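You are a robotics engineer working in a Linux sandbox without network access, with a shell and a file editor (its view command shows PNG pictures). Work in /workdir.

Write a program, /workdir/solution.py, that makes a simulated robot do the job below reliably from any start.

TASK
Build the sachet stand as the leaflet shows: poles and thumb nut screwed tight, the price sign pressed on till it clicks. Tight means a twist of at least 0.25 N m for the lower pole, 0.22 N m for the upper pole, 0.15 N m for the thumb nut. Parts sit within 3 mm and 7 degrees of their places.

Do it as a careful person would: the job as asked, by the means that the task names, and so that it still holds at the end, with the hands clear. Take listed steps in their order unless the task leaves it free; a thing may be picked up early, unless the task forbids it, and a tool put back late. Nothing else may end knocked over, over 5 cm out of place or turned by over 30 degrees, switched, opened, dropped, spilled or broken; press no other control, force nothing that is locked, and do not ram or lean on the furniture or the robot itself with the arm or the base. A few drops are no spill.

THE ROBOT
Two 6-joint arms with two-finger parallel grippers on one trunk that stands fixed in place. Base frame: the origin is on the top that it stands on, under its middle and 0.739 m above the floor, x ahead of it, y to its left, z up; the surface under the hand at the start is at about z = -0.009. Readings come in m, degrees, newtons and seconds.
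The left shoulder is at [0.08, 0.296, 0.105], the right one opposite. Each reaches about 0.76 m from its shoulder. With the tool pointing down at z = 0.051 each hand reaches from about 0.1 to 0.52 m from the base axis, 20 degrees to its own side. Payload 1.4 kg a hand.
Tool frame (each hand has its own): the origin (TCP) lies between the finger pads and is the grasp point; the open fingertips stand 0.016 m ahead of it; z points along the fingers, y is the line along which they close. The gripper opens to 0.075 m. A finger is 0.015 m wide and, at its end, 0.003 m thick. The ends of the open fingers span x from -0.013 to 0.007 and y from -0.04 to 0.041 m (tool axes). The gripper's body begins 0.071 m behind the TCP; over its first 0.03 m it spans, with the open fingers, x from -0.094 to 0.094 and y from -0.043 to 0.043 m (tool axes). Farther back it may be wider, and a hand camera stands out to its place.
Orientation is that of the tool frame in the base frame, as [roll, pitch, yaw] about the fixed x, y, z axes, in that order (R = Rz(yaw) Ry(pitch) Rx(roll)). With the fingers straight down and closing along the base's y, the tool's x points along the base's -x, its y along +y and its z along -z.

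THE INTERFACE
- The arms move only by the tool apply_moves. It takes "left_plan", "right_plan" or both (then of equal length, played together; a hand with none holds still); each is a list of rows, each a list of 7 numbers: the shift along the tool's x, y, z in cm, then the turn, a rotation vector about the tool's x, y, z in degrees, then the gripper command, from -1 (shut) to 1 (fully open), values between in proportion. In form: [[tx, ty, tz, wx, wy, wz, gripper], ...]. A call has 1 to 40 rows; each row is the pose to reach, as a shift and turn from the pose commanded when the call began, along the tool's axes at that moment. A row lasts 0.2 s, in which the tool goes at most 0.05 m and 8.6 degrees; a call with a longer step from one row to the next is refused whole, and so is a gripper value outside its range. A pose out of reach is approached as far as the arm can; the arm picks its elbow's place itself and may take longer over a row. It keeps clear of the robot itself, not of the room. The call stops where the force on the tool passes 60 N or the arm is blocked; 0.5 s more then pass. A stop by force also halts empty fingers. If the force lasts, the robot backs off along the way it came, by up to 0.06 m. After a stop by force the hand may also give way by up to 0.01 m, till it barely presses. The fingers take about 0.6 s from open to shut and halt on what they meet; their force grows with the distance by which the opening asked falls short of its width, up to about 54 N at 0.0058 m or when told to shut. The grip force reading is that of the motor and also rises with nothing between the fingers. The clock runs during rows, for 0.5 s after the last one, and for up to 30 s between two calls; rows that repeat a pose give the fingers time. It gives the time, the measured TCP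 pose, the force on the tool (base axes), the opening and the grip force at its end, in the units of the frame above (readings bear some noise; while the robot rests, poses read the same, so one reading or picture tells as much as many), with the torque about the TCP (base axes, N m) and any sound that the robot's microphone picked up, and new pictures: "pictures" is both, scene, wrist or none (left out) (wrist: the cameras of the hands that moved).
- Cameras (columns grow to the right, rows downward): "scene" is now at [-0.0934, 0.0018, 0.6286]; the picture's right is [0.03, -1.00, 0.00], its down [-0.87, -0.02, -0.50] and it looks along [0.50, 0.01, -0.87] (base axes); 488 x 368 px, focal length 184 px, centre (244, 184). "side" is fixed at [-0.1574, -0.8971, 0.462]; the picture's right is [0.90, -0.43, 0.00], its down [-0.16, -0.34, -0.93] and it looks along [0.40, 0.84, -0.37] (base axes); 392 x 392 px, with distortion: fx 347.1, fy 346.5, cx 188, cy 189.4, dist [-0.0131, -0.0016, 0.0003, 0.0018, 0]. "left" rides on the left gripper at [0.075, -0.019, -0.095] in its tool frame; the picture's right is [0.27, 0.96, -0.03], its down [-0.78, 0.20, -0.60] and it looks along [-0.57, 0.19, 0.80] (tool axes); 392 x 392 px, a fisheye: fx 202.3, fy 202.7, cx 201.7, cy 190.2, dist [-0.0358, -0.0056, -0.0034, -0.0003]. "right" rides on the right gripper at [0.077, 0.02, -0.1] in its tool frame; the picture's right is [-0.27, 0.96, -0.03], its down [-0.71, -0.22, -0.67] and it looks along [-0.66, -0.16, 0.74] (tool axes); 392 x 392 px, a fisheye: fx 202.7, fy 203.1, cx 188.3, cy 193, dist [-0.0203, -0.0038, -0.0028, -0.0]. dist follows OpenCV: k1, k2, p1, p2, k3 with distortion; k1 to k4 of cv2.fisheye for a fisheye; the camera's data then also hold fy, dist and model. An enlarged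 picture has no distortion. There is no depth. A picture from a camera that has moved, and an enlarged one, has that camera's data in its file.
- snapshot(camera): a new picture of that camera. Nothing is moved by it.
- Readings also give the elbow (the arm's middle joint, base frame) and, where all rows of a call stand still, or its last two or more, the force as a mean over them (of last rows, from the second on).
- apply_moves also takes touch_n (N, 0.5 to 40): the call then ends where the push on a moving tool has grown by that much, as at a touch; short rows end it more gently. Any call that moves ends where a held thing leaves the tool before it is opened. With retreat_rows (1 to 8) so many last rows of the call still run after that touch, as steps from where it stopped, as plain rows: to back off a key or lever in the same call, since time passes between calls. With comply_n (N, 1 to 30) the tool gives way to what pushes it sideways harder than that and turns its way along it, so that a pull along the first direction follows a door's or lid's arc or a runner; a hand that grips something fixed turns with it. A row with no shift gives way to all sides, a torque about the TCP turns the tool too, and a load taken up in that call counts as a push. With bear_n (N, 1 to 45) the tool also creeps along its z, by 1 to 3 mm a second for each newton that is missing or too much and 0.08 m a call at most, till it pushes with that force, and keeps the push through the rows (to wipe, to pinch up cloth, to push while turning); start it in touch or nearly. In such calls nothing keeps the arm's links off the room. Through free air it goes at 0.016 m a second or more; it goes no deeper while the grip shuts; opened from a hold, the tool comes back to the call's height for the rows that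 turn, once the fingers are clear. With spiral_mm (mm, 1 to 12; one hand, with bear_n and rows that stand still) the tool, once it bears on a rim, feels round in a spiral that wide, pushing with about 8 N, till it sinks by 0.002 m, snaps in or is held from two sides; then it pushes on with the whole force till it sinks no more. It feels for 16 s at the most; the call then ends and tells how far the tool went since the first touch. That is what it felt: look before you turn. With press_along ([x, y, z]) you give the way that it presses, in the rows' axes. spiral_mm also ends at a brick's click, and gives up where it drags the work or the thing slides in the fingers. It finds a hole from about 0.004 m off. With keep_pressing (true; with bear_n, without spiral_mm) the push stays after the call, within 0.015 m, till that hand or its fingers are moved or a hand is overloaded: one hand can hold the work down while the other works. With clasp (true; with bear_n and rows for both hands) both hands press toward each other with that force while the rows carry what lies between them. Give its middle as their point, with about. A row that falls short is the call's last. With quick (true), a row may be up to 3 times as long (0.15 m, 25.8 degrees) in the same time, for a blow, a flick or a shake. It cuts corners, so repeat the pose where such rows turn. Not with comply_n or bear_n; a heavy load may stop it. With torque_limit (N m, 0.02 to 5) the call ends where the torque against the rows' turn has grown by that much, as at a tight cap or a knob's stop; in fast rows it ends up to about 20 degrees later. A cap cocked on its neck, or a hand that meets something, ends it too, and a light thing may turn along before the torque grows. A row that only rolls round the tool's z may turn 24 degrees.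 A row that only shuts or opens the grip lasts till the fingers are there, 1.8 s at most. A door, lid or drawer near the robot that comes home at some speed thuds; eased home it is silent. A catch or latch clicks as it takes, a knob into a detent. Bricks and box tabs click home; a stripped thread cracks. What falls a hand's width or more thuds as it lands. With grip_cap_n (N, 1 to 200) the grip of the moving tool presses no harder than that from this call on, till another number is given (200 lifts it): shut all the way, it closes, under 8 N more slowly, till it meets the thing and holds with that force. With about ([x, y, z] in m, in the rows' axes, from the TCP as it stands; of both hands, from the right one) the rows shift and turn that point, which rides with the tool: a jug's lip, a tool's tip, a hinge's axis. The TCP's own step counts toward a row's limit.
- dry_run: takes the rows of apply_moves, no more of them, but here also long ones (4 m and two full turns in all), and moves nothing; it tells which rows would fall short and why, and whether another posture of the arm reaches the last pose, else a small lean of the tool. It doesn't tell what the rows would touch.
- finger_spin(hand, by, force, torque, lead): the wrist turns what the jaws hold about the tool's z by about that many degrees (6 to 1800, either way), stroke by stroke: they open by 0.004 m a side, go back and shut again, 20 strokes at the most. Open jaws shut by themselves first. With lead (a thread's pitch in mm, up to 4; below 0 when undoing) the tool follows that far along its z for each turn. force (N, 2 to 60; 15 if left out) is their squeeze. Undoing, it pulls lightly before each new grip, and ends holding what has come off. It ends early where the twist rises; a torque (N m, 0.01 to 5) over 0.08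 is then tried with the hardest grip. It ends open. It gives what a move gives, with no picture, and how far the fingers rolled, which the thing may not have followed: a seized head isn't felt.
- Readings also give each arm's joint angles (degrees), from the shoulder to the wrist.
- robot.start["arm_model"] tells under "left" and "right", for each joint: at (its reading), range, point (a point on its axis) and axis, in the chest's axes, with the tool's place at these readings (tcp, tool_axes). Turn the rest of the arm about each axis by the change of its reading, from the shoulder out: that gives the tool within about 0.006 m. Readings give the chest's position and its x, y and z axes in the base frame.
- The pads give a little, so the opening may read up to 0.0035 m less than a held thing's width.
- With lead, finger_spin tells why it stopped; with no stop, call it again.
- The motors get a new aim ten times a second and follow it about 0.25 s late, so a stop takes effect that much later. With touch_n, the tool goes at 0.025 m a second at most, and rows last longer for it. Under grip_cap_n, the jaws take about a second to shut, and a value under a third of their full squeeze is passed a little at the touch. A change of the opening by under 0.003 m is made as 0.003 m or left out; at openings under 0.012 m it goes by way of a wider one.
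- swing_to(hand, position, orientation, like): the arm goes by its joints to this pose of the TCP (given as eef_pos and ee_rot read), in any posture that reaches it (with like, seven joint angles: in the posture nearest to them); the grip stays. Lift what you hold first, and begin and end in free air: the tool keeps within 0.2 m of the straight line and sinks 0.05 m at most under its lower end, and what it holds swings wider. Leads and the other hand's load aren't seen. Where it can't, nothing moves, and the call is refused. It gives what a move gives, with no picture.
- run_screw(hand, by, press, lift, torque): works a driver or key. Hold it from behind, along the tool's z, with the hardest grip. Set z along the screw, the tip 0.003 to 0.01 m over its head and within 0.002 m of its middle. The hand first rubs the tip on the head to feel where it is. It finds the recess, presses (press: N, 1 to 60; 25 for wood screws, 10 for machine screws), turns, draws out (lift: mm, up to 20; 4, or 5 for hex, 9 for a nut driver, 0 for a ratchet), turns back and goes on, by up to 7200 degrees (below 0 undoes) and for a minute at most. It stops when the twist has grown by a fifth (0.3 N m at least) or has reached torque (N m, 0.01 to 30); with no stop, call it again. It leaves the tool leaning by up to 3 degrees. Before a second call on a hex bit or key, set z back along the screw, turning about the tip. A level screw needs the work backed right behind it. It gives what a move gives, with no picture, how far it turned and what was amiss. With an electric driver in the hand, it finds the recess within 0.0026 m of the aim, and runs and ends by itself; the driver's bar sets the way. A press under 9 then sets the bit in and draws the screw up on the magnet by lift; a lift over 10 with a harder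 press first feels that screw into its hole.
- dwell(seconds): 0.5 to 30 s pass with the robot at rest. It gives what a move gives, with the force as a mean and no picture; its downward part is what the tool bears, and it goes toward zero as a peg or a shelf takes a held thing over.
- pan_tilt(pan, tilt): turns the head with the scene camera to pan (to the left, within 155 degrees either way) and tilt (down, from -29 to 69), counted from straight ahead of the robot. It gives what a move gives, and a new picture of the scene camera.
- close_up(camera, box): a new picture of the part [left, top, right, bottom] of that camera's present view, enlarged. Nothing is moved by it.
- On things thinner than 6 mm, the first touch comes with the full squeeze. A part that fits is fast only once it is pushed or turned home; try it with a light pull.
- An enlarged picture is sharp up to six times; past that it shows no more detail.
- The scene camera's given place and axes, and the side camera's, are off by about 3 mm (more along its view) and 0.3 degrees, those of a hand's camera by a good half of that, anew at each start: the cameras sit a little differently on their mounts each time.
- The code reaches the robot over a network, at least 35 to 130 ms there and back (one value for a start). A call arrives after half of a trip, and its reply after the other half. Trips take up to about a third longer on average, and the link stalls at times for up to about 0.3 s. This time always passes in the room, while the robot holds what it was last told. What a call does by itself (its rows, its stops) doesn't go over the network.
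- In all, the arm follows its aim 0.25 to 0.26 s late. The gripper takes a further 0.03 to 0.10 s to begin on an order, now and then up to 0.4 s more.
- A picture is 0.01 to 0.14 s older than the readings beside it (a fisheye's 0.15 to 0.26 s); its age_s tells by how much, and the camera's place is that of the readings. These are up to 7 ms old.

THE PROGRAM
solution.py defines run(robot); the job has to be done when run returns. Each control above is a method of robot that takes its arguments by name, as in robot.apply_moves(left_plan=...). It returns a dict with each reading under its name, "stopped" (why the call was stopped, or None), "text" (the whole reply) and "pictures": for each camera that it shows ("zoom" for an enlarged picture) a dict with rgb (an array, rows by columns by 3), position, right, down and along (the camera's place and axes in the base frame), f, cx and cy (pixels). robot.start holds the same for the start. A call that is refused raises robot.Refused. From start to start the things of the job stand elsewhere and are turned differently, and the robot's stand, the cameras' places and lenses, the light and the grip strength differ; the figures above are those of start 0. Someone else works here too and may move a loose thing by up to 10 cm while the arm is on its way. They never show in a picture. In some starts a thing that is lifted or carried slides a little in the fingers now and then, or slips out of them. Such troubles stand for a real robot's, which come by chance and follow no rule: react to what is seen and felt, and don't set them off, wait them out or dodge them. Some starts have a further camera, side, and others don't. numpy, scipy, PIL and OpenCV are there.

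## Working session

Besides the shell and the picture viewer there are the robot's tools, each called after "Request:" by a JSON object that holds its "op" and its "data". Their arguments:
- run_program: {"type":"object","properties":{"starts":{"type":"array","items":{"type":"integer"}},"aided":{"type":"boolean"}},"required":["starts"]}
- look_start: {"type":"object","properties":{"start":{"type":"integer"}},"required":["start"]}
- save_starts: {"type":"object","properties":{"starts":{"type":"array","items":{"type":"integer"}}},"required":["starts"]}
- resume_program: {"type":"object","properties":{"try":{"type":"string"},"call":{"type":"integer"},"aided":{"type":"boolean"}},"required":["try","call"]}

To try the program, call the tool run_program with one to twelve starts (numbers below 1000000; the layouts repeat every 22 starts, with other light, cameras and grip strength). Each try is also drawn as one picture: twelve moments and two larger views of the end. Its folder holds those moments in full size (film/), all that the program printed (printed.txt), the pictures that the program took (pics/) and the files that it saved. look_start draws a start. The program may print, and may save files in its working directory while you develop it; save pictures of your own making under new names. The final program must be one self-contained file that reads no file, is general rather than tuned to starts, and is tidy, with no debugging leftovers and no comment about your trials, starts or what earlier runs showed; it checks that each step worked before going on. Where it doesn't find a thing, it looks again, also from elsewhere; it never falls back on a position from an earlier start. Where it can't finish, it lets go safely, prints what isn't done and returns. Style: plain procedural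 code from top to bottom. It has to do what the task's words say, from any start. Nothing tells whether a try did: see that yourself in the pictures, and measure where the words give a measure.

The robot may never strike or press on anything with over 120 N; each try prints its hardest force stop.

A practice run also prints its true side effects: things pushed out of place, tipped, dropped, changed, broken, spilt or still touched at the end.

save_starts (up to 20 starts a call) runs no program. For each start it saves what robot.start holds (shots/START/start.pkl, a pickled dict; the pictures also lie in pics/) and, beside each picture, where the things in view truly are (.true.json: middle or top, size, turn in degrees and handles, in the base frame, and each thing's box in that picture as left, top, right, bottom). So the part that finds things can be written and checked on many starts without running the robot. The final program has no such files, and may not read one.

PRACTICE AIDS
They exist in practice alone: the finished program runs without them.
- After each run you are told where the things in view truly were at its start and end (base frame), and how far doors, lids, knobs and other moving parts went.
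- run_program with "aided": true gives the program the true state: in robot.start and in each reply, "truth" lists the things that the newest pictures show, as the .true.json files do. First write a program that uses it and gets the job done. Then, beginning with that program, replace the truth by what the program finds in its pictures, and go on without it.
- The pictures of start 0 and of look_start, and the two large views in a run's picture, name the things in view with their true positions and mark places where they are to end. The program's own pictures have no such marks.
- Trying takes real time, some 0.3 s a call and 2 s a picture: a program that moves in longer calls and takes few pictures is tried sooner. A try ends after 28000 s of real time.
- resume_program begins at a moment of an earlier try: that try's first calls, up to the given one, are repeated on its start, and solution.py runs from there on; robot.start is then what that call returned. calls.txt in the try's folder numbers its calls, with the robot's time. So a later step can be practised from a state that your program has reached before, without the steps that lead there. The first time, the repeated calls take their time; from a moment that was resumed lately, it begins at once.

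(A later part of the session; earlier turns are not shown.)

```bash
cd /workdir && cat src/d_vision.py
```

```text
# ---------------------------------------------------------------- seeing

def developed(camera, picture):
    """An enlarged picture with its colour cast taken out."""
    rgb = picture["rgb"].astype(np.float32)
    grey = rgb[::4, ::4].reshape(-1, 3)
    grey = grey[(grey.min(1) > np.maximum(40, 0.68 * grey.max(1))) & (grey.max(1) < 240)]
    if len(grey) > 100:
        rgb *= np.median(grey.mean(1, keepdims=True) / grey, axis=0)
    return Record(camera=camera, rgb=rgb, f=picture["f"], centre=np.array([picture["cx"], picture["cy"]]) - 0.5, slopes={})


def pixels_of(view, points):
    return view.centre + view.f * points[:, :2] / np.maximum(points[:, 2:], 0.01)


def rays_of(view, pixels):
    return np.c_[(pixels - view.centre) / view.f, np.ones(len(pixels))]


def lens_pixels(camera, points):
    """Where points, given in a camera's axes, lie in its whole picture."""
    lens, flat = camera.lens, np.maximum(np.hypot(points[:, 0], points[:, 1]), 1e-9)
    angle = np.minimum(np.arctan2(flat, points[:, 2]), 1.45)
    if lens.get("model") == "fisheye":
        out = angle * (1 + sum(k * angle ** (2 * n + 2) for n, k in enumerate(lens["dist"])))
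    else:
        out = np.tan(angle)
    return [lens["cx"], lens["cy"]] + lens["f"] * points[:, :2] * (out / flat)[:, None]


def hue_of(colour):
    return HUES.get(colour, colour)


def tint(rgb, colour):
    """How strongly each pixel has the colour, from 0 to about 1, whatever its brightness. Brass is white where it glints."""
    hue, saturation, value = cv2.split(cv2.cvtColor(rgb, cv2.COLOR_RGB2HSV))
    middle, width = HUES[colour]
    level = saturation * value / (value + 25) * np.clip((width - np.abs(wrapped(hue - middle))) / 8, 0, 1)
    return np.maximum(level, np.clip((value - 215) / 45, 0, 0.7)) if colour == "brass" else level


def slopes(view, colour, shrink):
    """Downhill gradient of a colour's tint, or else of the brightness without its soft shades, in the picture made smaller."""
    key = colour if colour in HUES else "grey", shrink
    if key not in view.slopes:
        rgb = cv2.resize(view.rgb, None, fx=1 / shrink, fy=1 / shrink, interpolation=cv2.INTER_AREA)
        rgb = cv2.GaussianBlur(rgb, (0, 0), 0.9)
        level = tint(rgb, colour) if colour in HUES else np.log(rgb.mean(2) + 25)
        slope = np.dstack([cv2.Sobel(level, -1, 1, 0), cv2.Sobel(level, -1, 0, 1)]) / -8
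        if colour not in HUES:
            soft = cv2.GaussianBlur(slope, (0, 0), 3)
            slope -= np.clip(soft, np.minimum(slope, 0), np.maximum(slope, 0))
        view.slopes[key] = slope
    return view.slopes[key]


def response(view, edges, pixels, shrink):
    """Slope across each edge at its pixels (edges x tries x 2), and how much that looks like the edge (0 to 1)."""
    at = ((pixels + 0.5) / shrink - 0.5).astype(np.float32)
    slope = cv2.remap(slopes(view, edges.colour, shrink), at, None, cv2.INTER_LINEAR)
    if edges.mark.any():
        slope[edges.mark] = cv2.remap(slopes(view, "grey", shrink), at[edges.mark], None, cv2.INTER_LINEAR)
    across = slope[..., 0] * edges.normal[:, :1] + slope[..., 1] * edges.normal[:, 1:]
    falling, rising = {"white": (1, 0.5), "steel": (1, 1)}.get(edges.colour, (1, 0))
    weight = np.where(edges.mark[:, None], 1, np.where(across > 0, falling, rising)).astype(np.float32)
    floor = np.where(edges.mark | (edges.colour not in HUES), 0.005, 0.03).astype(np.float32)[:, None]
    return np.abs(across) * weight, weight * (across ** 2 / (slope[..., 0] ** 2 + slope[..., 1] ** 2 + floor ** 2)) ** 1.5


def scaled(T):
    return T @ np.diag([size(), size(), size(), 1])


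def entry_depth(planes, rays):
    """Depth at which each ray from the origin enters a convex body; infinite where it misses."""
    slope = rays @ planes[:, :3].T
    depth = -planes[:, 3] / np.where(slope == 0, 1e-12, slope)
    enters, leaves = np.where(slope < 0, depth, 0).max(1), np.where(slope >= 0, depth, np.inf).min(1)
    return np.where(enters < leaves, enters, np.inf)


def blockers(camera, spared):
    """The arms and the known parts, as (pose, bodies, colour)."""
    bodies = [(scaled(where(part)), part.kind.bodies, part.kind.colour) for part in W.parts if part.found and part is not spared]
    for arm in W.arms:
        links = link_poses(arm.base.pose, true_joints(arm, arm.q))
        bodies.append((links[5], hand_solids(round(arm.opening / MM), 1.5 if camera is arm.camera else 3), None))
        bodies += [(links[k], [body], None) for k, body in ARM_SOLIDS if k < 2 or camera is not arm.camera]
    return bodies


def screens(camera, part, seen_at):
    """What could hide the part from the camera: (planes in the camera's axes, whether it has the part's colour)."""
    eye = inverse(where(camera))
    middle = carry(seen_at, part.kind.middle[None])[0]
    half = 1.5 * part.kind.radius * norm(middle) / middle[2] ** 2
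    found = []
    for T, solids, colour in blockers(camera, part):
        for body in solids:
            corners = carry(eye @ T, body.corners)
            off = corners[:, :2] / np.maximum(corners[:, 2:], 0.001) - middle[:2] / middle[2]
            if (off.min(0) < half).all() and (off.max(0) > -half).all():
                found.append((body.planes @ inverse(eye @ T), hue_of(colour) == hue_of(part.kind.colour)))
    return found


def outline(view, shape, T, hiding, count):
    """About so many points on the visible edges of a shape that has the pose T in the camera's axes."""
    X, lines, owners = scaled(T), [], []
    for k, body in enumerate(shape.solids):
        corners = carry(X, body.corners)
        order = cv2.convexHull(pixels_of(view, corners).astype(np.float32), returnPoints=False)[:, 0]
        lines.append(corners[np.r_[order, order[0]]])
        owners += [k] * len(order)
    if T[:3, 2] @ carry(X, np.array([[0, 0, shape.height]]))[0] < -0.25 * norm(T[:3, 3]):
        lines += [carry(X, mark) for mark in shape.marks]
        owners += [-1] * sum(len(mark) - 1 for mark in shape.marks)
    starts, ends = np.vstack([line[:-1] for line in lines]), np.vstack([line[1:] for line in lines])
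    along = pixels_of(view, ends) - pixels_of(view, starts)
    length = norm(along, axis=1) + 1e-9
    marks = np.interp((np.arange(count) + 0.5) / count * length.sum(), np.r_[0, length.cumsum()], np.arange(len(length) + 1))
    k = marks.astype(int)
    points = starts[k] + (marks - k)[:, None] * (ends[k] - starts[k])
    normal, owner = along[k] @ [[0, -1], [1, 0]] / length[k, None], np.array(owners)[k]
    pixels = pixels_of(view, points)
    beside = rays_of(view, pixels + normal * (0.3 * MM * view.f / points[:, 2:]))
    own = np.ones(count, bool)
    for k, body in enumerate(shape.solids):
        depth = entry_depth(body.planes @ inverse(X), beside)
        alike = (owner >= 0) & (shape.colour in HUES)
        own &= (owner == k) | np.where(alike, np.isinf(depth), depth > points[:, 2] - 1.5 * MM)
    shown = own & ((pixels > 3) & (pixels < np.array(view.rgb.shape[1::-1]) - 4)).all(1)
    for planes, alike in hiding:
        depth = entry_depth(planes, beside)
        shown &= np.isinf(depth) if alike else depth > points[:, 2] - 1.5 * MM
    return Record(points=points[shown], pixels=pixels[shown], normal=normal[shown].astype(np.float32),
                  mark=owner[shown] < 0, colour=shape.colour, share=shown.sum() / max(own.sum(), 1), whole=own.sum())


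def best_shift(view, edges, covariance):
    """The shift in the picture, within three standard deviations, that lays the edges best on it, and its score."""
    reach = 3 * np.sqrt(np.diag(covariance))
    shrink = int(np.clip(reach.max() / 20, 1, max(1, np.ptp(edges.pixels, axis=0).max() / 25)))
    steps = [np.arange(-n, n + 1) * 1.5 * shrink for n in np.minimum(reach / (1.5 * shrink), 60).astype(int)]
    shifts = np.stack(np.meshgrid(*steps), -1).reshape(-1, 2)
    distance = ((shifts @ inverse(covariance)) * shifts).sum(1)
    shifts, distance = shifts[distance <= 9], distance[distance <= 9]
    score = response(view, edges, edges.pixels[:, None] + shifts, shrink)[1].mean(0) * (1 - 0.015 * distance)
    return shifts[score.argmax()], score.max()


def edge_rates(view, edges, origin):
    """Pixels by which each edge moves outward per nudge of its part, per change of size and per bloom of the outline."""
    points, normal = edges.points, edges.normal
    push = np.c_[normal, -(normal * points[:, :2]).sum(1) / points[:, 2]] * view.f / points[:, 2:]
    return np.c_[push, np.cross(points - origin, push), (push * (points - origin)).sum(1) / size(), ~edges.mark]


def fit_edges(view, shape, T, covariance, hiding, window):
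    """Pull a shape from the pose T onto the picture's edges, held by the covariance of its pose and size."""
    sizes, axes = np.linalg.eigh(block_diag(covariance, 0.7 ** 2))
    root, step, offsets = axes * np.sqrt(np.maximum(sizes, 0)), np.zeros(8), np.arange(-9, 10)
    for width in (window, max(window / 2, 2.5), 2.5, 1.5):
        pose, shrink, taken = nudged(T, step), max(1, round(width / 3)), np.r_[step[:6], 0, 0]
        edges = outline(view, shape, pose, hiding, 200)
        if len(edges.points) < 12:
            return None
        rates = edge_rates(view, edges, pose[:3, 3])
        tries = (rates @ (step - taken))[:, None] + offsets * shrink
        slope, like = response(view, edges, edges.pixels[:, None] + edges.normal[:, None] * tries[..., None], shrink)
        before, here, after = slope[:, :-2], slope[:, 1:-1], slope[:, 2:]
        like = like[:, 1:-1] * ((here >= before) & (here > after)) * np.sqrt(here / (slope.max(1, keepdims=True) + 1e-6))
        peaks = tries[:, 1:-1] + shrink * np.clip((after - before) / np.maximum(4 * here - 2 * before - 2 * after, 1e-6), -1, 1)
        for narrow in (1, 0.8, 0.65, 0.5):
            weights = like * np.exp(-0.5 * ((peaks - (rates @ (step - taken))[:, None]) / (width * narrow)) ** 2)
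            misfit, weight = peaks[np.arange(len(peaks)), weights.argmax(1)], weights.max(1)
            noise = np.hypot(0.4, 0.1 * MM * view.f / edges.points[:, 2].mean()) * np.sqrt(edges.whole / 16)
            A = rates @ root * np.sqrt(weight)[:, None] / noise
            step = root @ np.linalg.solve(A.T @ A + np.eye(8), A.T @ ((misfit + rates @ taken) * np.sqrt(weight) / noise))
    rows = np.c_[rates[:, [7]], rates[:, :7], misfit + rates[:, :6] @ (taken - step)[:6]] * np.sqrt(weight)[:, None] / noise
    rows = np.linalg.qr(np.r_[rows, np.eye(9)[:1] / 0.7], mode="r")[1:8, 1:]
    return Record(pose=nudged(T, step), rates=rows[:, :7], misfit=rows[:, 7], support=weight.mean(), share=edges.share,
                  edges=edges, weight=weight, found=edges.pixels + edges.normal * misfit[:, None])


def with_size(H):
    return np.r_[H, np.eye(1, len(W.x))]


def match(view, part, play, draws=0):
    """Fit a part that may have moved by its play, from its estimated pose and so many others near that."""
    T, H = relation(part, view.camera)
    H = with_size(H)
    covariance = 2 * H @ W.P @ H.T + H[:, part.slot] @ slack(part, play) @ H[:, part.slot].T
    covariance += np.diag(np.r_[spread(0.3, 0.3), 0] ** 2)
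    middle = carry(scaled(T), part.kind.middle[None])
    if middle[0, 2] < 0.03:
        return None
    hiding = screens(view.camera, part, T)
    cross = Record(points=np.repeat(middle, 2, 0), normal=np.eye(2), mark=np.ones(2, bool))
    rates = edge_rates(view, cross, T[:3, 3])[:, :7]
    scatter = rates @ covariance @ rates.T + np.eye(2)
    gain = covariance @ rates.T @ inverse(scatter)
    steps = np.random.default_rng(0).multivariate_normal(np.zeros(7), covariance, draws + 1, check_valid="ignore")
    steps[0], starts = 0, []
    for step in steps - steps @ rates.T @ gain.T:
        edges = outline(view, part.kind, nudged(T, step), hiding, 90)
        if len(edges.points) >= 8:
            moved, score = best_shift(view, edges, scatter)
            starts.append((score * edges.share ** 0.3, nudged(T, step + gain @ moved)))
    starts.sort(key=lambda start: -start[0])
    window = np.clip(np.sqrt(scatter.trace()) / 2, 3, 9)
    fits = [fit_edges(view, part.kind, pose, covariance, hiding, window) for _, pose in starts[:3]]
    return max(filter(None, fits), key=lambda fit: fit.support * fit.share ** 0.3, default=None)


def measurement(camera, part, fit):
    """A fit as rows for the Kalman filter."""
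    T, H = relation(part, camera)
    blur = fit.rates[:, :6] * spread(0.1 + 0.3 * norm(T[:3, 3]), 0.25)
    if part.kind.colour not in HUES:
        blur = np.c_[2 * blur, fit.rates[:, :3] @ carry(T, part.kind.middle[None])[0] * 0.02]
    whiten = inverse(np.linalg.cholesky(np.eye(7) + blur @ blur.T))
    return whiten @ fit.rates @ with_size(H), whiten @ (fit.misfit + fit.rates[:, :6] @ gap(T, fit.pose))


ARM_SOLIDS = [(0, disc(40, 0, 70, sides=12)), (0, block((-40, 57), (-43, 43), (68, 143))), (1, block((-40, 40), (-45, 45), (0, 305))),
              (2, block((-40, 280), (-42, 42), (-20, 100))), (3, block((-35, 85), (-35, 35), (-110, 35))),
              (5, block((-76, -12), (-32, 32), (-200, -85))), (5, block((-15, 105), (-35, 35), (-135, -95)))]
NEEDED = {"steel": 0.3, "white": 0.3, "blue": 0.38, "red": 0.36}


def judge(view, part, play=None, draws=0):
    """Measure a part in a picture. True if it is there, False if it is not, None if the picture can't tell."""
    play = part.play if play is None else play
    fit = match(view, part, play, draws)
    if fit is None or fit.share < 0.25:
        return None
    if fit.support < NEEDED.get(part.kind.colour, 0.45):
        return False
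    H, misfit = measurement(view.camera, part, fit)
    if surprise(H, misfit) > 22:
        before = W.P.copy()
        loosen(part, play)
        if surprise(H, misfit) > 45:
            W.P = before
            return False
    absorb(H, misfit)
    return True


def close_up(camera, points, margin):
    """An enlarged picture round points given in the camera's axes, or None if they are out of its view."""
    if np.median(points[:, 2] / norm(points, axis=1)) < 0.5:
        return None
    pixels, whole = lens_pixels(camera, points), np.array(camera.lens["rgb"].shape[1::-1])
    border = margin * camera.lens["f"] / norm(points.mean(0))
    middle, half = (pixels.min(0) + pixels.max(0)) / 2, np.maximum(np.ptp(pixels, axis=0) / 2 + border, whole / 12)
    if (middle < 0).any() or (middle > whole).any():
        return None
    box = np.r_[np.maximum(middle - half, 0), np.minimum(middle + half, whole)].astype(int).tolist()
    return developed(camera, W.robot.close_up(camera=camera.name, box=box)["pictures"]["zoom"])


def in_sight(camera, part):
    """The share of a part's edges that nothing known hides from the camera."""
    T = relation(part, camera)[0]
    middle = carry(scaled(T), part.kind.middle[None])[0]
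    if middle[2] < 0.5 * norm(middle):
        return 0
    blank = Record(f=200, centre=np.array([350, 350]), rgb=np.empty((700, 700, 0)))
    return outline(blank, part.kind, T, screens(camera, part, T), 60).share


def look(camera, part, play=None, draws=0):
    """Take a picture of a part and measure it; the answer is that of judge."""
    if in_sight(camera, part) < 0.25:
        return None
    margin = 3 * MM + 2.5 * max(doubt(part, camera)[:2].max(), (part.play if play is None else play)[:3].max())
    view = close_up(camera, carry(scaled(relation(part, camera)[0]), part.kind.corners), margin)
    return view and judge(view, part, play, draws)
```

```bash
cd /workdir && ./dv 029_start16 0 70 'OPTION|WALL|LEAFLET' 150 | head -70; ls runs/029_start16/scan_* | head -20 | tr '\n' ' '; cat dev/vs.py
```

```text
[11] WALL .28811712087380453 [.3 .36] 95.09999999999997
[11] LEAFLET 1.0000000186264517 [.52 .29] -3.300000000000022
[11] LEAFLET 1.0000000186264517 [.52 -.43] -.5000000000000249
[11] OPTION hook .91 [.11 .2 0.] -107 [0. 0. 1.] False True
[11] OPTION hook .9 [.23 .17 0.] 80 [0. 0. 1.] False True
[11] OPTION collar .9 [.27 -.06 0.] -1 [0. 0. 1.] False True
[11] OPTION cover .87 [.18 .1 0.] 10 [0. 0. 1.] False True
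[11] OPTION sign .82 [.23 .31 0.] -18 [0. 0. 1.] False True
[11] OPTION hub .79 [.37 .03 0.] 28 [0. 0. 1.] False True
[11] OPTION nut .46 [.48 -.63 .01] 74 [-1. 0. 0.] False False
[11] OPTION nut .46 [.48 -.63 .01] 74 [-1. 0. 0.] False False
[11] OPTION nut .45 [.47 -.63 .01] 12 [-1. 0. 0.] False False
[11] OPTION upper pole .81 [.37 .11 0.] 1 [0. 0. 1.] False True
[11] OPTION foot .66 [.39 .29 -0.] 0 [0. 0. 1.] False True
[11] OPTION lower pole .53 [-0. -.19 .01] -90 [-1. 0. 0.] False True
[39] WALL .26837252089224767 [.3 .36] 95.09999999999997
[39] LEAFLET 1.0000000186264515 [.52 .26] -4.000000000000021
[39] LEAFLET 1.0000000186264515 [.52 -.43] -1.2000000000000242
[50] OPTION nut .24 [.52 -.28 .01] 100 [-1. 0. 0.] False False
[50] OPTION nut .24 [.52 -.34 .01] 7 [-1. 0. 0.] False False
[50] OPTION nut .21 [.52 -.34 .01] 126 [-1. 0. 0.] False False
[50] OPTION nut .2 [.52 -.34 .01] 85 [-1. 0. 0.] False False
[50] OPTION nut .13 [.56 -.22 .01] 107 [-1. 0. 0.] False False
[50] OPTION nut .0 [.48 -.63 .01] 60 [-1. 0. 0.] False False
[50] OPTION nut .0 [.47 -.62 .01] 0 [-1. 0. 0.] False False
[50] OPTION nut .0 [.48 -.63 .01] 30 [-1. 0. 0.] False False
[50] OPTION nut .0 [.48 -.63 .01] 90 [-1. 0. 0.] False False
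[50] OPTION nut .0 [.48 -.63 .01] 120 [-1. 0. 0.] False False
[50] OPTION nut .0 [.48 -.63 .01] 150 [-1. 0. 0.] False False
[60] OPTION nut .53 [.47 -.62 .01] -36 [-1. 0. 0.] False False
[60] OPTION nut .46 [.48 -.63 .01] 65 [-1. 0. 0.] False False
[60] OPTION nut .43 [.48 -.63 .01] 63 [-1. 0. 0.] False False
[60] OPTION nut .42 [.48 -.63 .01] 142 [-1. 0. 0.] False False
[60] OPTION nut .41 [.48 -.63 .01] 138 [-1. 0. 0.] False False
[60] OPTION nut .38 [.47 -.63 .01] 18 [-1. 0. 0.] False False
[60] OPTION nut .24 [.52 -.28 .01] 100 [-1. 0. 0.] False False
[60] OPTION nut .23 [.52 -.34 .01] 8 [-1. 0. 0.] False False
[60] OPTION nut .21 [.52 -.34 .01] 98 [-1. 0. 0.] False False
[60] OPTION nut .2 [.52 -.34 .01] 127 [-1. 0. 0.] False False
[60] OPTION nut .13 [.59 -.22 .01] 117 [-1. 0. 0.] False False
[62] OPTION nut .76 [.48 -.63 .01] -12 [-1. 0. 0.] False True
[62] OPTION hook .27 [.68 -.14 .01] -120 [-.04 -1. 0.] False False
[62] OPTION hook .22 [.63 -.18 .01] -137 [-.04 1. 0.] False False
runs/029_start16/scan_0011.pkl runs/029_start16/scan_0050.pkl runs/029_start16/scan_0060.pkl runs/029_start16/scan_0062.pkl runs/029_start16/scan_0070.pkl runs/029_start16/scan_0081.pkl runs/029_start16/scan_0091.pkl runs/029_start16/scan_0093.pkl runs/029_start16/scan_0101.pkl runs/029_start16/scan_0103.pkl runs/029_start16/scan_0111.pkl runs/029_start16/scan_0114.pkl runs/029_start16/scan_0122.pkl runs/029_start16/scan_0124.pkl runs/029_start16/scan_0132.pkl runs/029_start16/scan_0134.pkl runs/029_start16/scan_0142.pkl runs/029_start16/scan_0144.pkl runs/029_start16/scan_0152.pkl runs/029_start16/scan_0155.pkl import pickle,sys,cv2,numpy as np
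from types import SimpleNamespace as Record
sys.path.insert(0,'/workdir/dev')
from lib import sheet
ims=[]
for f in sys.argv[1:]:
    rgb=pickle.load(open(f,'rb'))[1]['view'].rgb; k=600/rgb.shape[0]
    ims.append(cv2.resize(np.clip(rgb*1.3,0,255).astype(np.uint8),None,fx=k,fy=k,interpolation=cv2.INTER_CUBIC))
cv2.imwrite('/workdir/tmp/a.png',np.hstack(ims)[...,::-1])
```

```bash
cd /workdir && python dev/vs.py runs/029_start16/scan_0011.pkl; for d in runs/02[0-9]_start*; do s=${d##*start}; echo "$((s%22)) $s $(grep -m1 WALL $d/dbg.txt | sed 's/.*WALL//' | awk '{printf "%.2f %s %s %s %.0f", $1,$2,$3,(NF>4?$4:""),$NF}')"; done | sort -n -k1 -k2 -u | awk '{k=$1; $1=""; a[k]=a[k] " |" $0} END{for(i=0;i<22;i++) print i, a[i]}' | sed 's/ \]/]/g'
```

```text
0  | 22 | 44 1.00 [0.44 0.36] 80 | 66 1.00 [0.41 0.37] 82 | 88 1.00 [0.46 0.36] 82
1  | 23 1.00 [0.44 0.44] 90 | 45 1.00 [0.42 0.46] 89 | 67 1.00 [0.44 0.45] 89 | 89 1.00 [0.42 0.45] 90
2  | 24 0.25 [0.5 0.55] 87 | 46 0.43 [0.5 0.55] 87 | 68 0.42 [0.5 0.55] 87 | 90 0.36 [0.49 0.54] 87
3  | 25 0.84 [0.48 0.5] 80 | 47 1.00 [0.5 0.49] 78 | 69 1.00 [0.48 0.5] 79 | 91 0.74 [0.49 0.5] 80
4  | 26 1.00 [0.42 0.4] 82 | 48 1.00 [0.41 0.4] 83 | 70 1.00 [0.42 0.4] 84 | 92 1.00 [0.4 0.4] 82
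5  | 27 0.21 [0.5 0.74] 89 | 49 0.17 [0.39 0.73] 83 | 71 0.19 [0.5 0.71] 86 | 93 0.27 [0.38 0.72] 87
6  | 28 1.00 [0.45 0.43] 84 | 50 1.00 [0.45 0.43] 84 | 72 0.96 [0.43 0.44] 83 | 94 0.89 [0.43 0.43] 83
7  | 29 0.57 [0.5 0.68] 94 | 51 0.56 [0.5 0.68] 95 | 73 0.47 [0.5 0.68] 93 | 95 0.37 [0.5 0.69] 96
8  | 30 0.87 [0.44 0.49] 92 | 52 1.00 [0.47 0.5] 92 | 74 1.00 [0.45 0.51] 92 | 96 0.87 [0.43 0.49] 92
9  | 31 0.79 [0.46 0.46] 83 | 53 0.93 [0.46 0.45] 83 | 75 0.86 [0.45 0.45] 83 | 97 0.86 [0.46 0.45] 83
10  | 32 0.81 [0.5 0.54] 75 | 54 0.55 [0.5 0.54] 75 | 76 0.49 [0.5 0.53] 75 | 98 0.61 [0.5 0.54] 75
11  | 33 0.79 [0.48 0.52] 89 | 55 0.81 [0.48 0.54] 92 | 77 0.80 [0.5 0.53] 89 | 99 0.81 [0.5 0.54] 89
12  | 12 0.79 [0.46 0.48] 83
13  | 13 1.00 [0.47 0.52] 90
14  | 14 0.80 [0.47 0.52] 89
15  | 15 0.43 [0.5 0.56] 82
16  | 16 0.29 [0.3 0.36] 95
17  | 17 0.23 [0.5 0.57] 83
18  | 18 0.37 [0.5 0.62] 97
19  | 19 0.31 [0.5 0.61] 88
20  | 20 0.90 [0.45 0.45] 82
21  | 21 0.45 [0.5 0.59] 99grep: runs/021_start25/dbg.txt: No such file or directory
```

View /workdir/tmp/a.png

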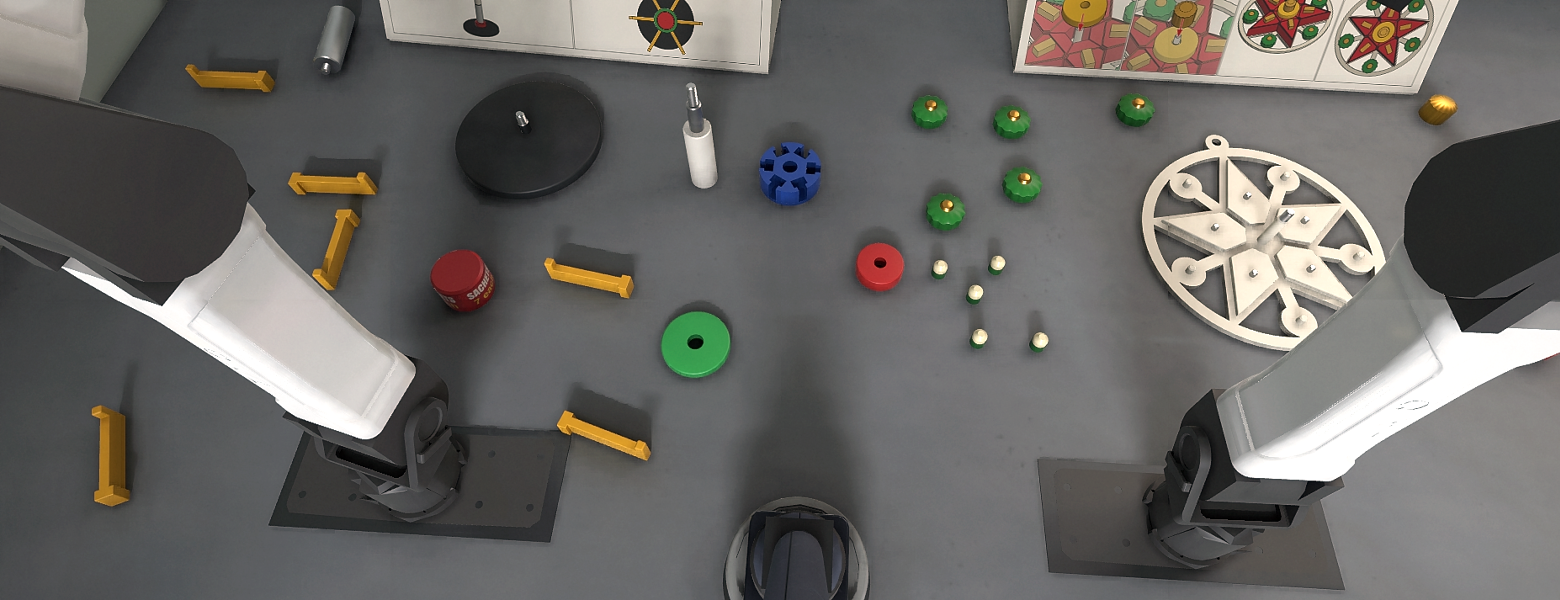

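```bash
cd /workdir && echo 16; ./dv 029_start16 448 530 'PLAN|STEP|fit|EDGE|SEAT|heard|stopped' 120 | head -50; echo 19; ./dv 029_start19 1285 1401 'PLAN|STEP|PRESS|heard|stopped|HEIGHT' 200
```

```text
16
[448] PLAN collar 5.0 left -.98 False
[452] fit scene collar sup .86 sh 1.00 sur 0 mm [-.1 .2 -.1] deg [0. .3 .4]
[453] fit scene upper pole sup .74 sh 1.00 sur 0 mm [.2 .5 -.3] deg [-.3 -1. -1.9]
[455] fit left collar sup .82 sh 1.00 sur 0 mm [-4. 5.8 -1.4] deg [-.6 -0. .5]
[457] fit left collar sup .72 sh 1.00 sur 5 mm [-1.5 .3 -.3] deg [-.1 .4 -.7]
[462] fit left collar sup .69 sh .77 sur 1 mm [.4 -0. -.8] deg [.3 1.5 -1.6]
[463] fit left collar sup .67 sh .80 sur 0 mm [-0. -0. -.1] deg [0. .2 -.4]
[466] fit left collar sup .74 sh .80 sur 0 mm [-.1 0. -0.] deg [-.4 .6 -1.]
[467] fit scene collar sup .83 sh .40 sur 1 mm [.5 .2 -.2] deg [.3 .4 -.2]
[474] fit left collar sup .75 sh 1.00 sur 3 mm [-.8 .8 1.2] deg [.9 -5.1 4.4]
[474] STEP collar False
[474] PLAN collar 5.0 left -.98 False
[476] fit scene collar sup .85 sh .87 sur 1 mm [-.6 .8 -.3] deg [.1 .3 .5]
[478] fit left collar sup .75 sh 1.00 sur 3 mm [.6 -.9 .2] deg [.1 .7 -1.]
[480] fit left collar sup .72 sh 1.00 sur 1 mm [.3 -.1 .1] deg [-0. .7 -.9]
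[484] fit left collar sup .73 sh .80 sur 1 mm [.5 -.6 -.1] deg [.2 -.3 -.2]
[485] fit left collar sup .73 sh .80 sur 0 mm [0. 0. -.1] deg [-0. -.1 -.1]
[487] fit left collar sup .74 sh .80 sur 0 mm [0. -0. -.1] deg [.1 .3 -.5]
[494] fit left collar sup .80 sh 1.00 sur 1 mm [-.7 1. -.6] deg [.1 -.3 .1]
[494] STEP collar False
[494] PLAN collar 5.0 left -.94 False
[498] fit left collar sup .81 sh 1.00 sur 2 mm [.4 -.3 -.7] deg [-.1 1.3 -1.2]
[500] fit left collar sup .77 sh 1.00 sur 2 mm [.3 .2 -.7] deg [-.3 .7 -.7]
[505] fit left collar sup .76 sh .79 sur 0 mm [.3 .1 -.1] deg [.1 -.1 -.1]
[508] fit left collar sup .67 sh .80 sur 1 mm [.1 -.1 -.7] deg [.2 -.2 -.1]
[509] fit left foot sup .49 sh 1.00 sur 5 mm [.7 -2.3 -9.1] deg [-.8 8.9 -6.9]
[510] fit scene foot sup .54 sh 1.00 sur 5 mm [-1.6 -1.1 .4] deg [-.1 .2 .4]
[511] fit scene collar sup .82 sh .37 sur 6 mm [1.3 -1.5 -2.2] deg [.2 .7 -.2]
[513] fit left collar sup .74 sh .77 sur 1 mm [0. -.1 -.9] deg [.4 -.1 -.1]
[514] fit left foot sup .43 sh .74 sur 2 mm [.1 -1.2 -1.4] deg [1.2 -4.5 2.5]
[515] fit scene foot sup .46 sh .57 sur 2 mm [1.8 1.7 -5.] deg [.3 -6.7 -11.5]
[516] fit scene collar sup .80 sh .36 sur 3 mm [0. 0. -.3] deg [-.1 .7 -.6]
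[518] fit left collar sup .73 sh .77 sur 0 mm [-.1 -0. -.6] deg [.1 .1 -.5]
[519] EDGE collar 42 0 [-.2 .1 37.9 .1 .1 131.7] 36.909073717336305
[520] EDGE collar 32 0 [0. -.5 27.8 .2 -0. 131.5] 27.05927524615327
[521] SEAT .39492793722325104
[526] fit left foot sup .64 sh .83 sur 2 mm [.6 -.1 -.8] deg [2.7 -10.8 7.3]
[527] fit left collar sup .80 sh .94 sur 3 mm [.5 .3 1.1] deg [-.2 -4.2 3.1]
[528] fit scene foot sup .93 sh .17 sur 1 mm [-.6 -1.4 2.6] deg [-.1 1.8 2.4]
[529] fit scene collar sup .83 sh .69 sur 3 mm [-.5 -.4 .2] deg [.4 .8 3.1]
[529] STEP collar True
19
[1299] HEIGHT nut True .42748238697160446
[1299] STEP nut True
[1299] PLAN sign 5.0 left -.75 False
[1311] mv l 20} t 2169.2 [.3884,.1715,.2258] F [-1.3,.2,-2.2] M [-.06,.0,-.04] w .0 39.9 heard: thud stopped in row 9 (left hand): the held thing left the tool; the commanded pose is now the measured 
[1312] STEP sign False
[1326] PLAN sign 3.9 right -.34 [.18 -.08 0. .91]
[1360] PLAN sign 5.0 left -.75 False
[1392] PRESS 6 0 [-.7 .2 217.3 .2 -.1 24.9] 222.3097339275934
[1393] mv l 4} t 2272.0 [.338,.0522,.244] F [1.8,-.1,8.9] M [.21,.34,.0] w .0415 52.1 heard: snap
[1393] PRESS 10 0 [-1.7 .6 214.7 .7 -.4 24.9] 219.6452593205085
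[1400] HEIGHT sign True .09047462690574548
[1400] STEP sign True
```

```bash
cd /workdir && echo 12; ./dv 029_start12 70 300 'PLAN|STEP|STUD|SEARCH|OPTION lower.*True$|heard|stopped' 130 | head -40; echo 19; ./dv 029_start19 120 380 'PLAN|STEP|STUD|SEARCH|OPTION lower.*True$|heard|stopped' 130
```

```text
12
[95] STEP collar True
[97] STUD (np.float32(1.4570098),np.float32(13.636263))
[97] PLAN lower pole 4.1 right -.5 [.36 -.1 -0. 1.]
[106] SEARCH lower pole
[116] OPTION lower pole .6 [.16 -.26 .01] -78 [-1. 0. 0.] False True
[118] STUD (np.float32(1.6884733),np.float32(7.3601103))
[118] PLAN lower pole 2.5 right -.42 [.35 -.07 -0. 1.]
[120] PLAN lower pole none 2.5163764694787245 0
[120] PLAN lower pole 1.9 right -.5 [.35 -.15 -0. 1.]
[121] PLAN lower pole none 1.9281120201361643 1
[121] PLAN lower pole none .596737773758656 2
[121] PLAN drag lower pole 6.164975588318129 right [.06 .03] [.21 -.41 -.89]
[122] PLAN lower pole .6 left -.64 [.33 -.11 -0. 1.]
[132] PLAN lower pole none None 3
[132] PLAN lower pole none None 4
[132] PLAN lower pole none None 5
[132] PLAN drag lower pole 5.809595792622027 right [.06 .03] [.16 -.13 -.98]
[141] SEARCH lower pole
[151] OPTION lower pole .67 [.16 -.27 .01] -78 [-1. 0. 0.] False True
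[153] STUD (np.float32(.0279194),np.float32(6.9971266))
[153] PLAN lower pole none None 6
[153] PLAN lower pole none None 7
[153] PLAN lower pole none None 8
[153] PLAN hub 4.7 left -.77 [.38 -.2 -0. 1.]
[174] PLAN lower pole none None 9
[174] PLAN lower pole none None 10
[174] PLAN lower pole none None 11
[174] PLAN drag lower pole 6.11454671457318 right [.06 .03] [.42 -.42 -.8]
[183] SEARCH lower pole
[193] OPTION lower pole .63 [.17 -.26 .01] -78 [-1. 0. 0.] False True
[195] STUD (np.float32(.003966442),np.float32(9.322033))
[195] PLAN lower pole none None 12
[195] PLAN lower pole none None 13
[195] PLAN lower pole none None 14
[195] PLAN drag lower pole 6.679808574554933 left [.07 -0.] [-.46 -.34 -.82]
[199] PLAN lower pole none None 15
[199] PLAN lower pole none None 16
[199] PLAN lower pole none None 17
[199] PLAN hub 4.6 left -.77 [.36 -.13 -0. 1.]
[213] PLAN lower pole none None 18
19
[126] STEP collar True
[129] STUD (np.float32(8.233725),np.float32(.0))
[129] PLAN lower pole 3.3 left -.42 [.26 -.08 -.01 1.]
[145] mv l 33} t 202.1 [.4443,.2387,.0923] F [2.9,.6,.7] M [-.03,-.01,.01] w .0 40.1 stopped in row 9 (left hand): the held thing 
[148] SEARCH lower pole
[159] OPTION lower pole .56 [.49 -.46 .01] -95 [-1. 0. 0.] False True
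[161] STUD (np.float32(18.0),np.float32(16.073326))
[161] PLAN lower pole none None 0
[161] PLAN lower pole none None 1
[161] PLAN lower pole none None 2
[161] PLAN drag lower pole 3.9503391447077942 right [-.03 .06] [.04 .67 -.75]
[171] SEARCH lower pole
[181] OPTION lower pole .61 [.46 .32 .01] -82 [-1. 0. 0.] True True
[183] STUD (np.float32(2.6987314),np.float32(4.6476107))
[184] SEARCH lower pole
[194] OPTION lower pole .61 [.46 -.55 .01] -95 [-1. 0. 0.] False True
[196] STUD (np.float32(.0),np.float32(.0))
[197] SEARCH lower pole
[207] OPTION lower pole .51 [.46 -.56 .01] -95 [-1. 0. 0.] False True
[210] STUD (np.float32(.0),np.float32(.0))
[210] PLAN lower pole 1.4 right .17 [.21 -.11 .01 0.]
[223] PLAN lower pole .8 right -.17 [.19 -.05 .01 0.]
[239] SEARCH lower pole
[249] OPTION lower pole .51 [.46 -.56 .01] -99 [-1. 0. 0.] False True
[251] STUD (np.float32(.0),np.float32(.0))
[251] PLAN lower pole 1.7 right .5 [.2 .09 .01 0.]
[266] PLAN lower pole .8 right .5 [.23 -.02 .01 0.]
[278] PLAN lower pole .7 right .17 [.2 0. .01 0.]
[290] PLAN lower pole .3 right .17 [.24 -.01 .01 0.]
[301] PLAN lower pole .2 right -.17 [.2 -.02 .01 0.]
[313] PLAN lower pole .1 right .5 [.25 .01 .01 0.]
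[324] PLAN lower pole none None 3
[324] PLAN lower pole none None 4
[324] PLAN lower pole none None 5
[324] PLAN drag lower pole 7.006642029298912 right [-.07 0.] [-.33 -.07 -.94]
[333] SEARCH lower pole
[343] OPTION lower pole .55 [.46 .32 .01] -82 [-1. 0. 0.] True True
[345] STUD (np.float32(.012698269),np.float32(13.56108))
[345] PLAN lower pole none None 6
[345] PLAN lower pole .8 left -.5 [.19 -.09 -.01 1.]
[348] SEARCH lower pole
[358] OPTION lower pole .55 [.46 .32 .01] -82 [-1. 0. 0.] True True
[360] STUD (np.float32(3.9260108),np.float32(6.0472946))
[360] PLAN lower pole 2.2 left -.5 [.17 -.11 -.01 1.]
[363] SEARCH lower pole
[374] OPTION lower pole .51 [.46 -.56 .01] -98 [-1. 0. 0.] False True
[376] STUD (np.float32(.0),np.float32(.0))
[376] PLAN lower pole 1.4 right .5 [.18 -.05 .01 0.]
```

```bash
cd /workdir && ./dv 029_start19 376 520 'PLAN|STEP|STUD|SEARCH|OPTION lower.*True$|heard|stopped' 130; echo; ./dv 029_start12 97 107 '.' 170;  ./dv 029_start12 213 300 'PLAN|STEP|STUD|SEARCH|OPTION lower.*True$|heard|stopped|DRY' 130 | head -20; python dev/vs.py runs/029_start19/scan_0194.pkl
```

```text
[376] STUD (np.float32(.0),np.float32(.0))
[376] PLAN lower pole 1.4 right .5 [.18 -.05 .01 0.]
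[388] PLAN lower pole none None 7
[388] PLAN lower pole none None 8
[388] PLAN lower pole none None 9
[388] PLAN lower pole none None 10
[388] PLAN lower pole none None 11
[388] PLAN drag lower pole 7.020926301372571 right [-.06 -.03] [-.7 .03 -.71]
[397] SEARCH lower pole
[407] OPTION lower pole .55 [.46 .32 .01] -82 [-1. 0. 0.] True True
[409] STUD (np.float32(.7813182),np.float32(9.034813))
[409] PLAN lower pole none None 12
[409] PLAN lower pole none None 13
[409] PLAN lower pole none None 14
[409] PLAN drag lower pole 5.766947570860741 left [-.04 -.06] [.02 -0. -1.]
[419] SEARCH lower pole
[429] OPTION lower pole .59 [.47 .24 .01] 98 [-1. 0. 0.] False True
[431] STUD (np.float32(6.983593),np.float32(.0))
[431] PLAN lower pole none -.721347022655983 15
[431] PLAN lower pole none None 16
[431] PLAN lower pole none -.6955801656434798 17
[431] PLAN hook 1.3 left -.91 [.14 -.02 -.01 1.]
[439] SEARCH hook
[449] PLAN lower pole 3.6 left -.57 [.25 -.06 -.01 1.]
[474] PLAN lower pole 5.0 left -.98 False

[97] fit right lower pole sup .78 sh 1.00 sur 4 mm [-.2 -2.6 -1.6] deg [-.1 .1 -.2]
[97] STUD (np.float32(1.4570098),np.float32(13.636263))
[97] fit right lower pole sup .81 sh 1.00 sur 2 mm [-.6 -1.8 -3.] deg [-.1 .7 0.]
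[97] PLAN lower pole 4.1 right -.5 [.36 -.1 -0. 1.]
[99] fit scene lower pole sup .74 sh 1.00 sur 4 mm [-2.6 -1. .9] deg [0. .3 .3]
[100] fit scene upper pole sup .75 sh 1.00 sur 1 mm [.4 0. 1.5] deg [-.1 -4.7 -7.8]
[101] fit scene hub sup .71 sh 1.00 sur 1 mm [.5 .2 .8] deg [-.4 .3 -.1]
[102] fit scene hook sup .88 sh 1.00 sur 1 mm [-.1 .1 1.3] deg [-.2 -.6 -0.]
[103] mv r 29} t 164.0 [.2244,-.2758,.0697] F [.0,1.2,.5] M [.01,.03,.01] w .0415 .2
[104] mv r 3} t 165.2 [.2257,-.2754,.0693] F [.4,1.5,1.2] M [.02,.06,.02] w .0415 .0
[104] MISS .3 3
[105] fit right lower pole sup .06 sh 1.00 sur 68 mm [-2. 1.5 2.] deg [1.1 5.2 -3.1]
[106] SEARCH lower pole
[107] mv l 5} t 167.1 [.3724,.2158,.3339] F [-1.4,.5,-2.3] M [.0,.01,.02] w .075 .0
[107] MISS 1.4 1
[213] PLAN lower pole none None 18
[213] PLAN lower pole none None 19
[213] PLAN lower pole none None 20
[213] STEP lower pole False
[214] SEARCH lower pole
[224] OPTION lower pole .55 [.17 -.26 .01] -78 [-1. 0. 0.] False True
[226] STUD (np.float32(.0),np.float32(8.057012))
[226] PLAN lower pole none .9735516527368412 0
[226] PLAN lower pole none .9518055019213928 1
[226] PLAN lower pole 1.0 left -.57 [.35 -.08 -0. 1.]
[228] DRY left hand would fall short: row 6 (row 6: the arm would meet the other arm; short by .037 m and 3.0 degrees; no clear po
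[229] DRY left hand would fall short: row 6 (row 6: the arm would meet the other arm; short by .019 m and 2.0 degrees; no clear po
[236] PLAN lower pole none None 2
[236] PLAN drag lower pole 6.6676950808114 right [.07 -0.] [.16 -.24 -.96]
[245] SEARCH lower pole
[255] OPTION lower pole .69 [.24 -.25 .01] -69 [-1. 0. 0.] False True
[257] STUD (np.float32(.22833484),np.float32(11.547538))
[257] PLAN lower pole 4.4 right -.5 [.35 -.09 -.01 1.]
[281] PLAN lower pole 5.0 right -.98 False
```

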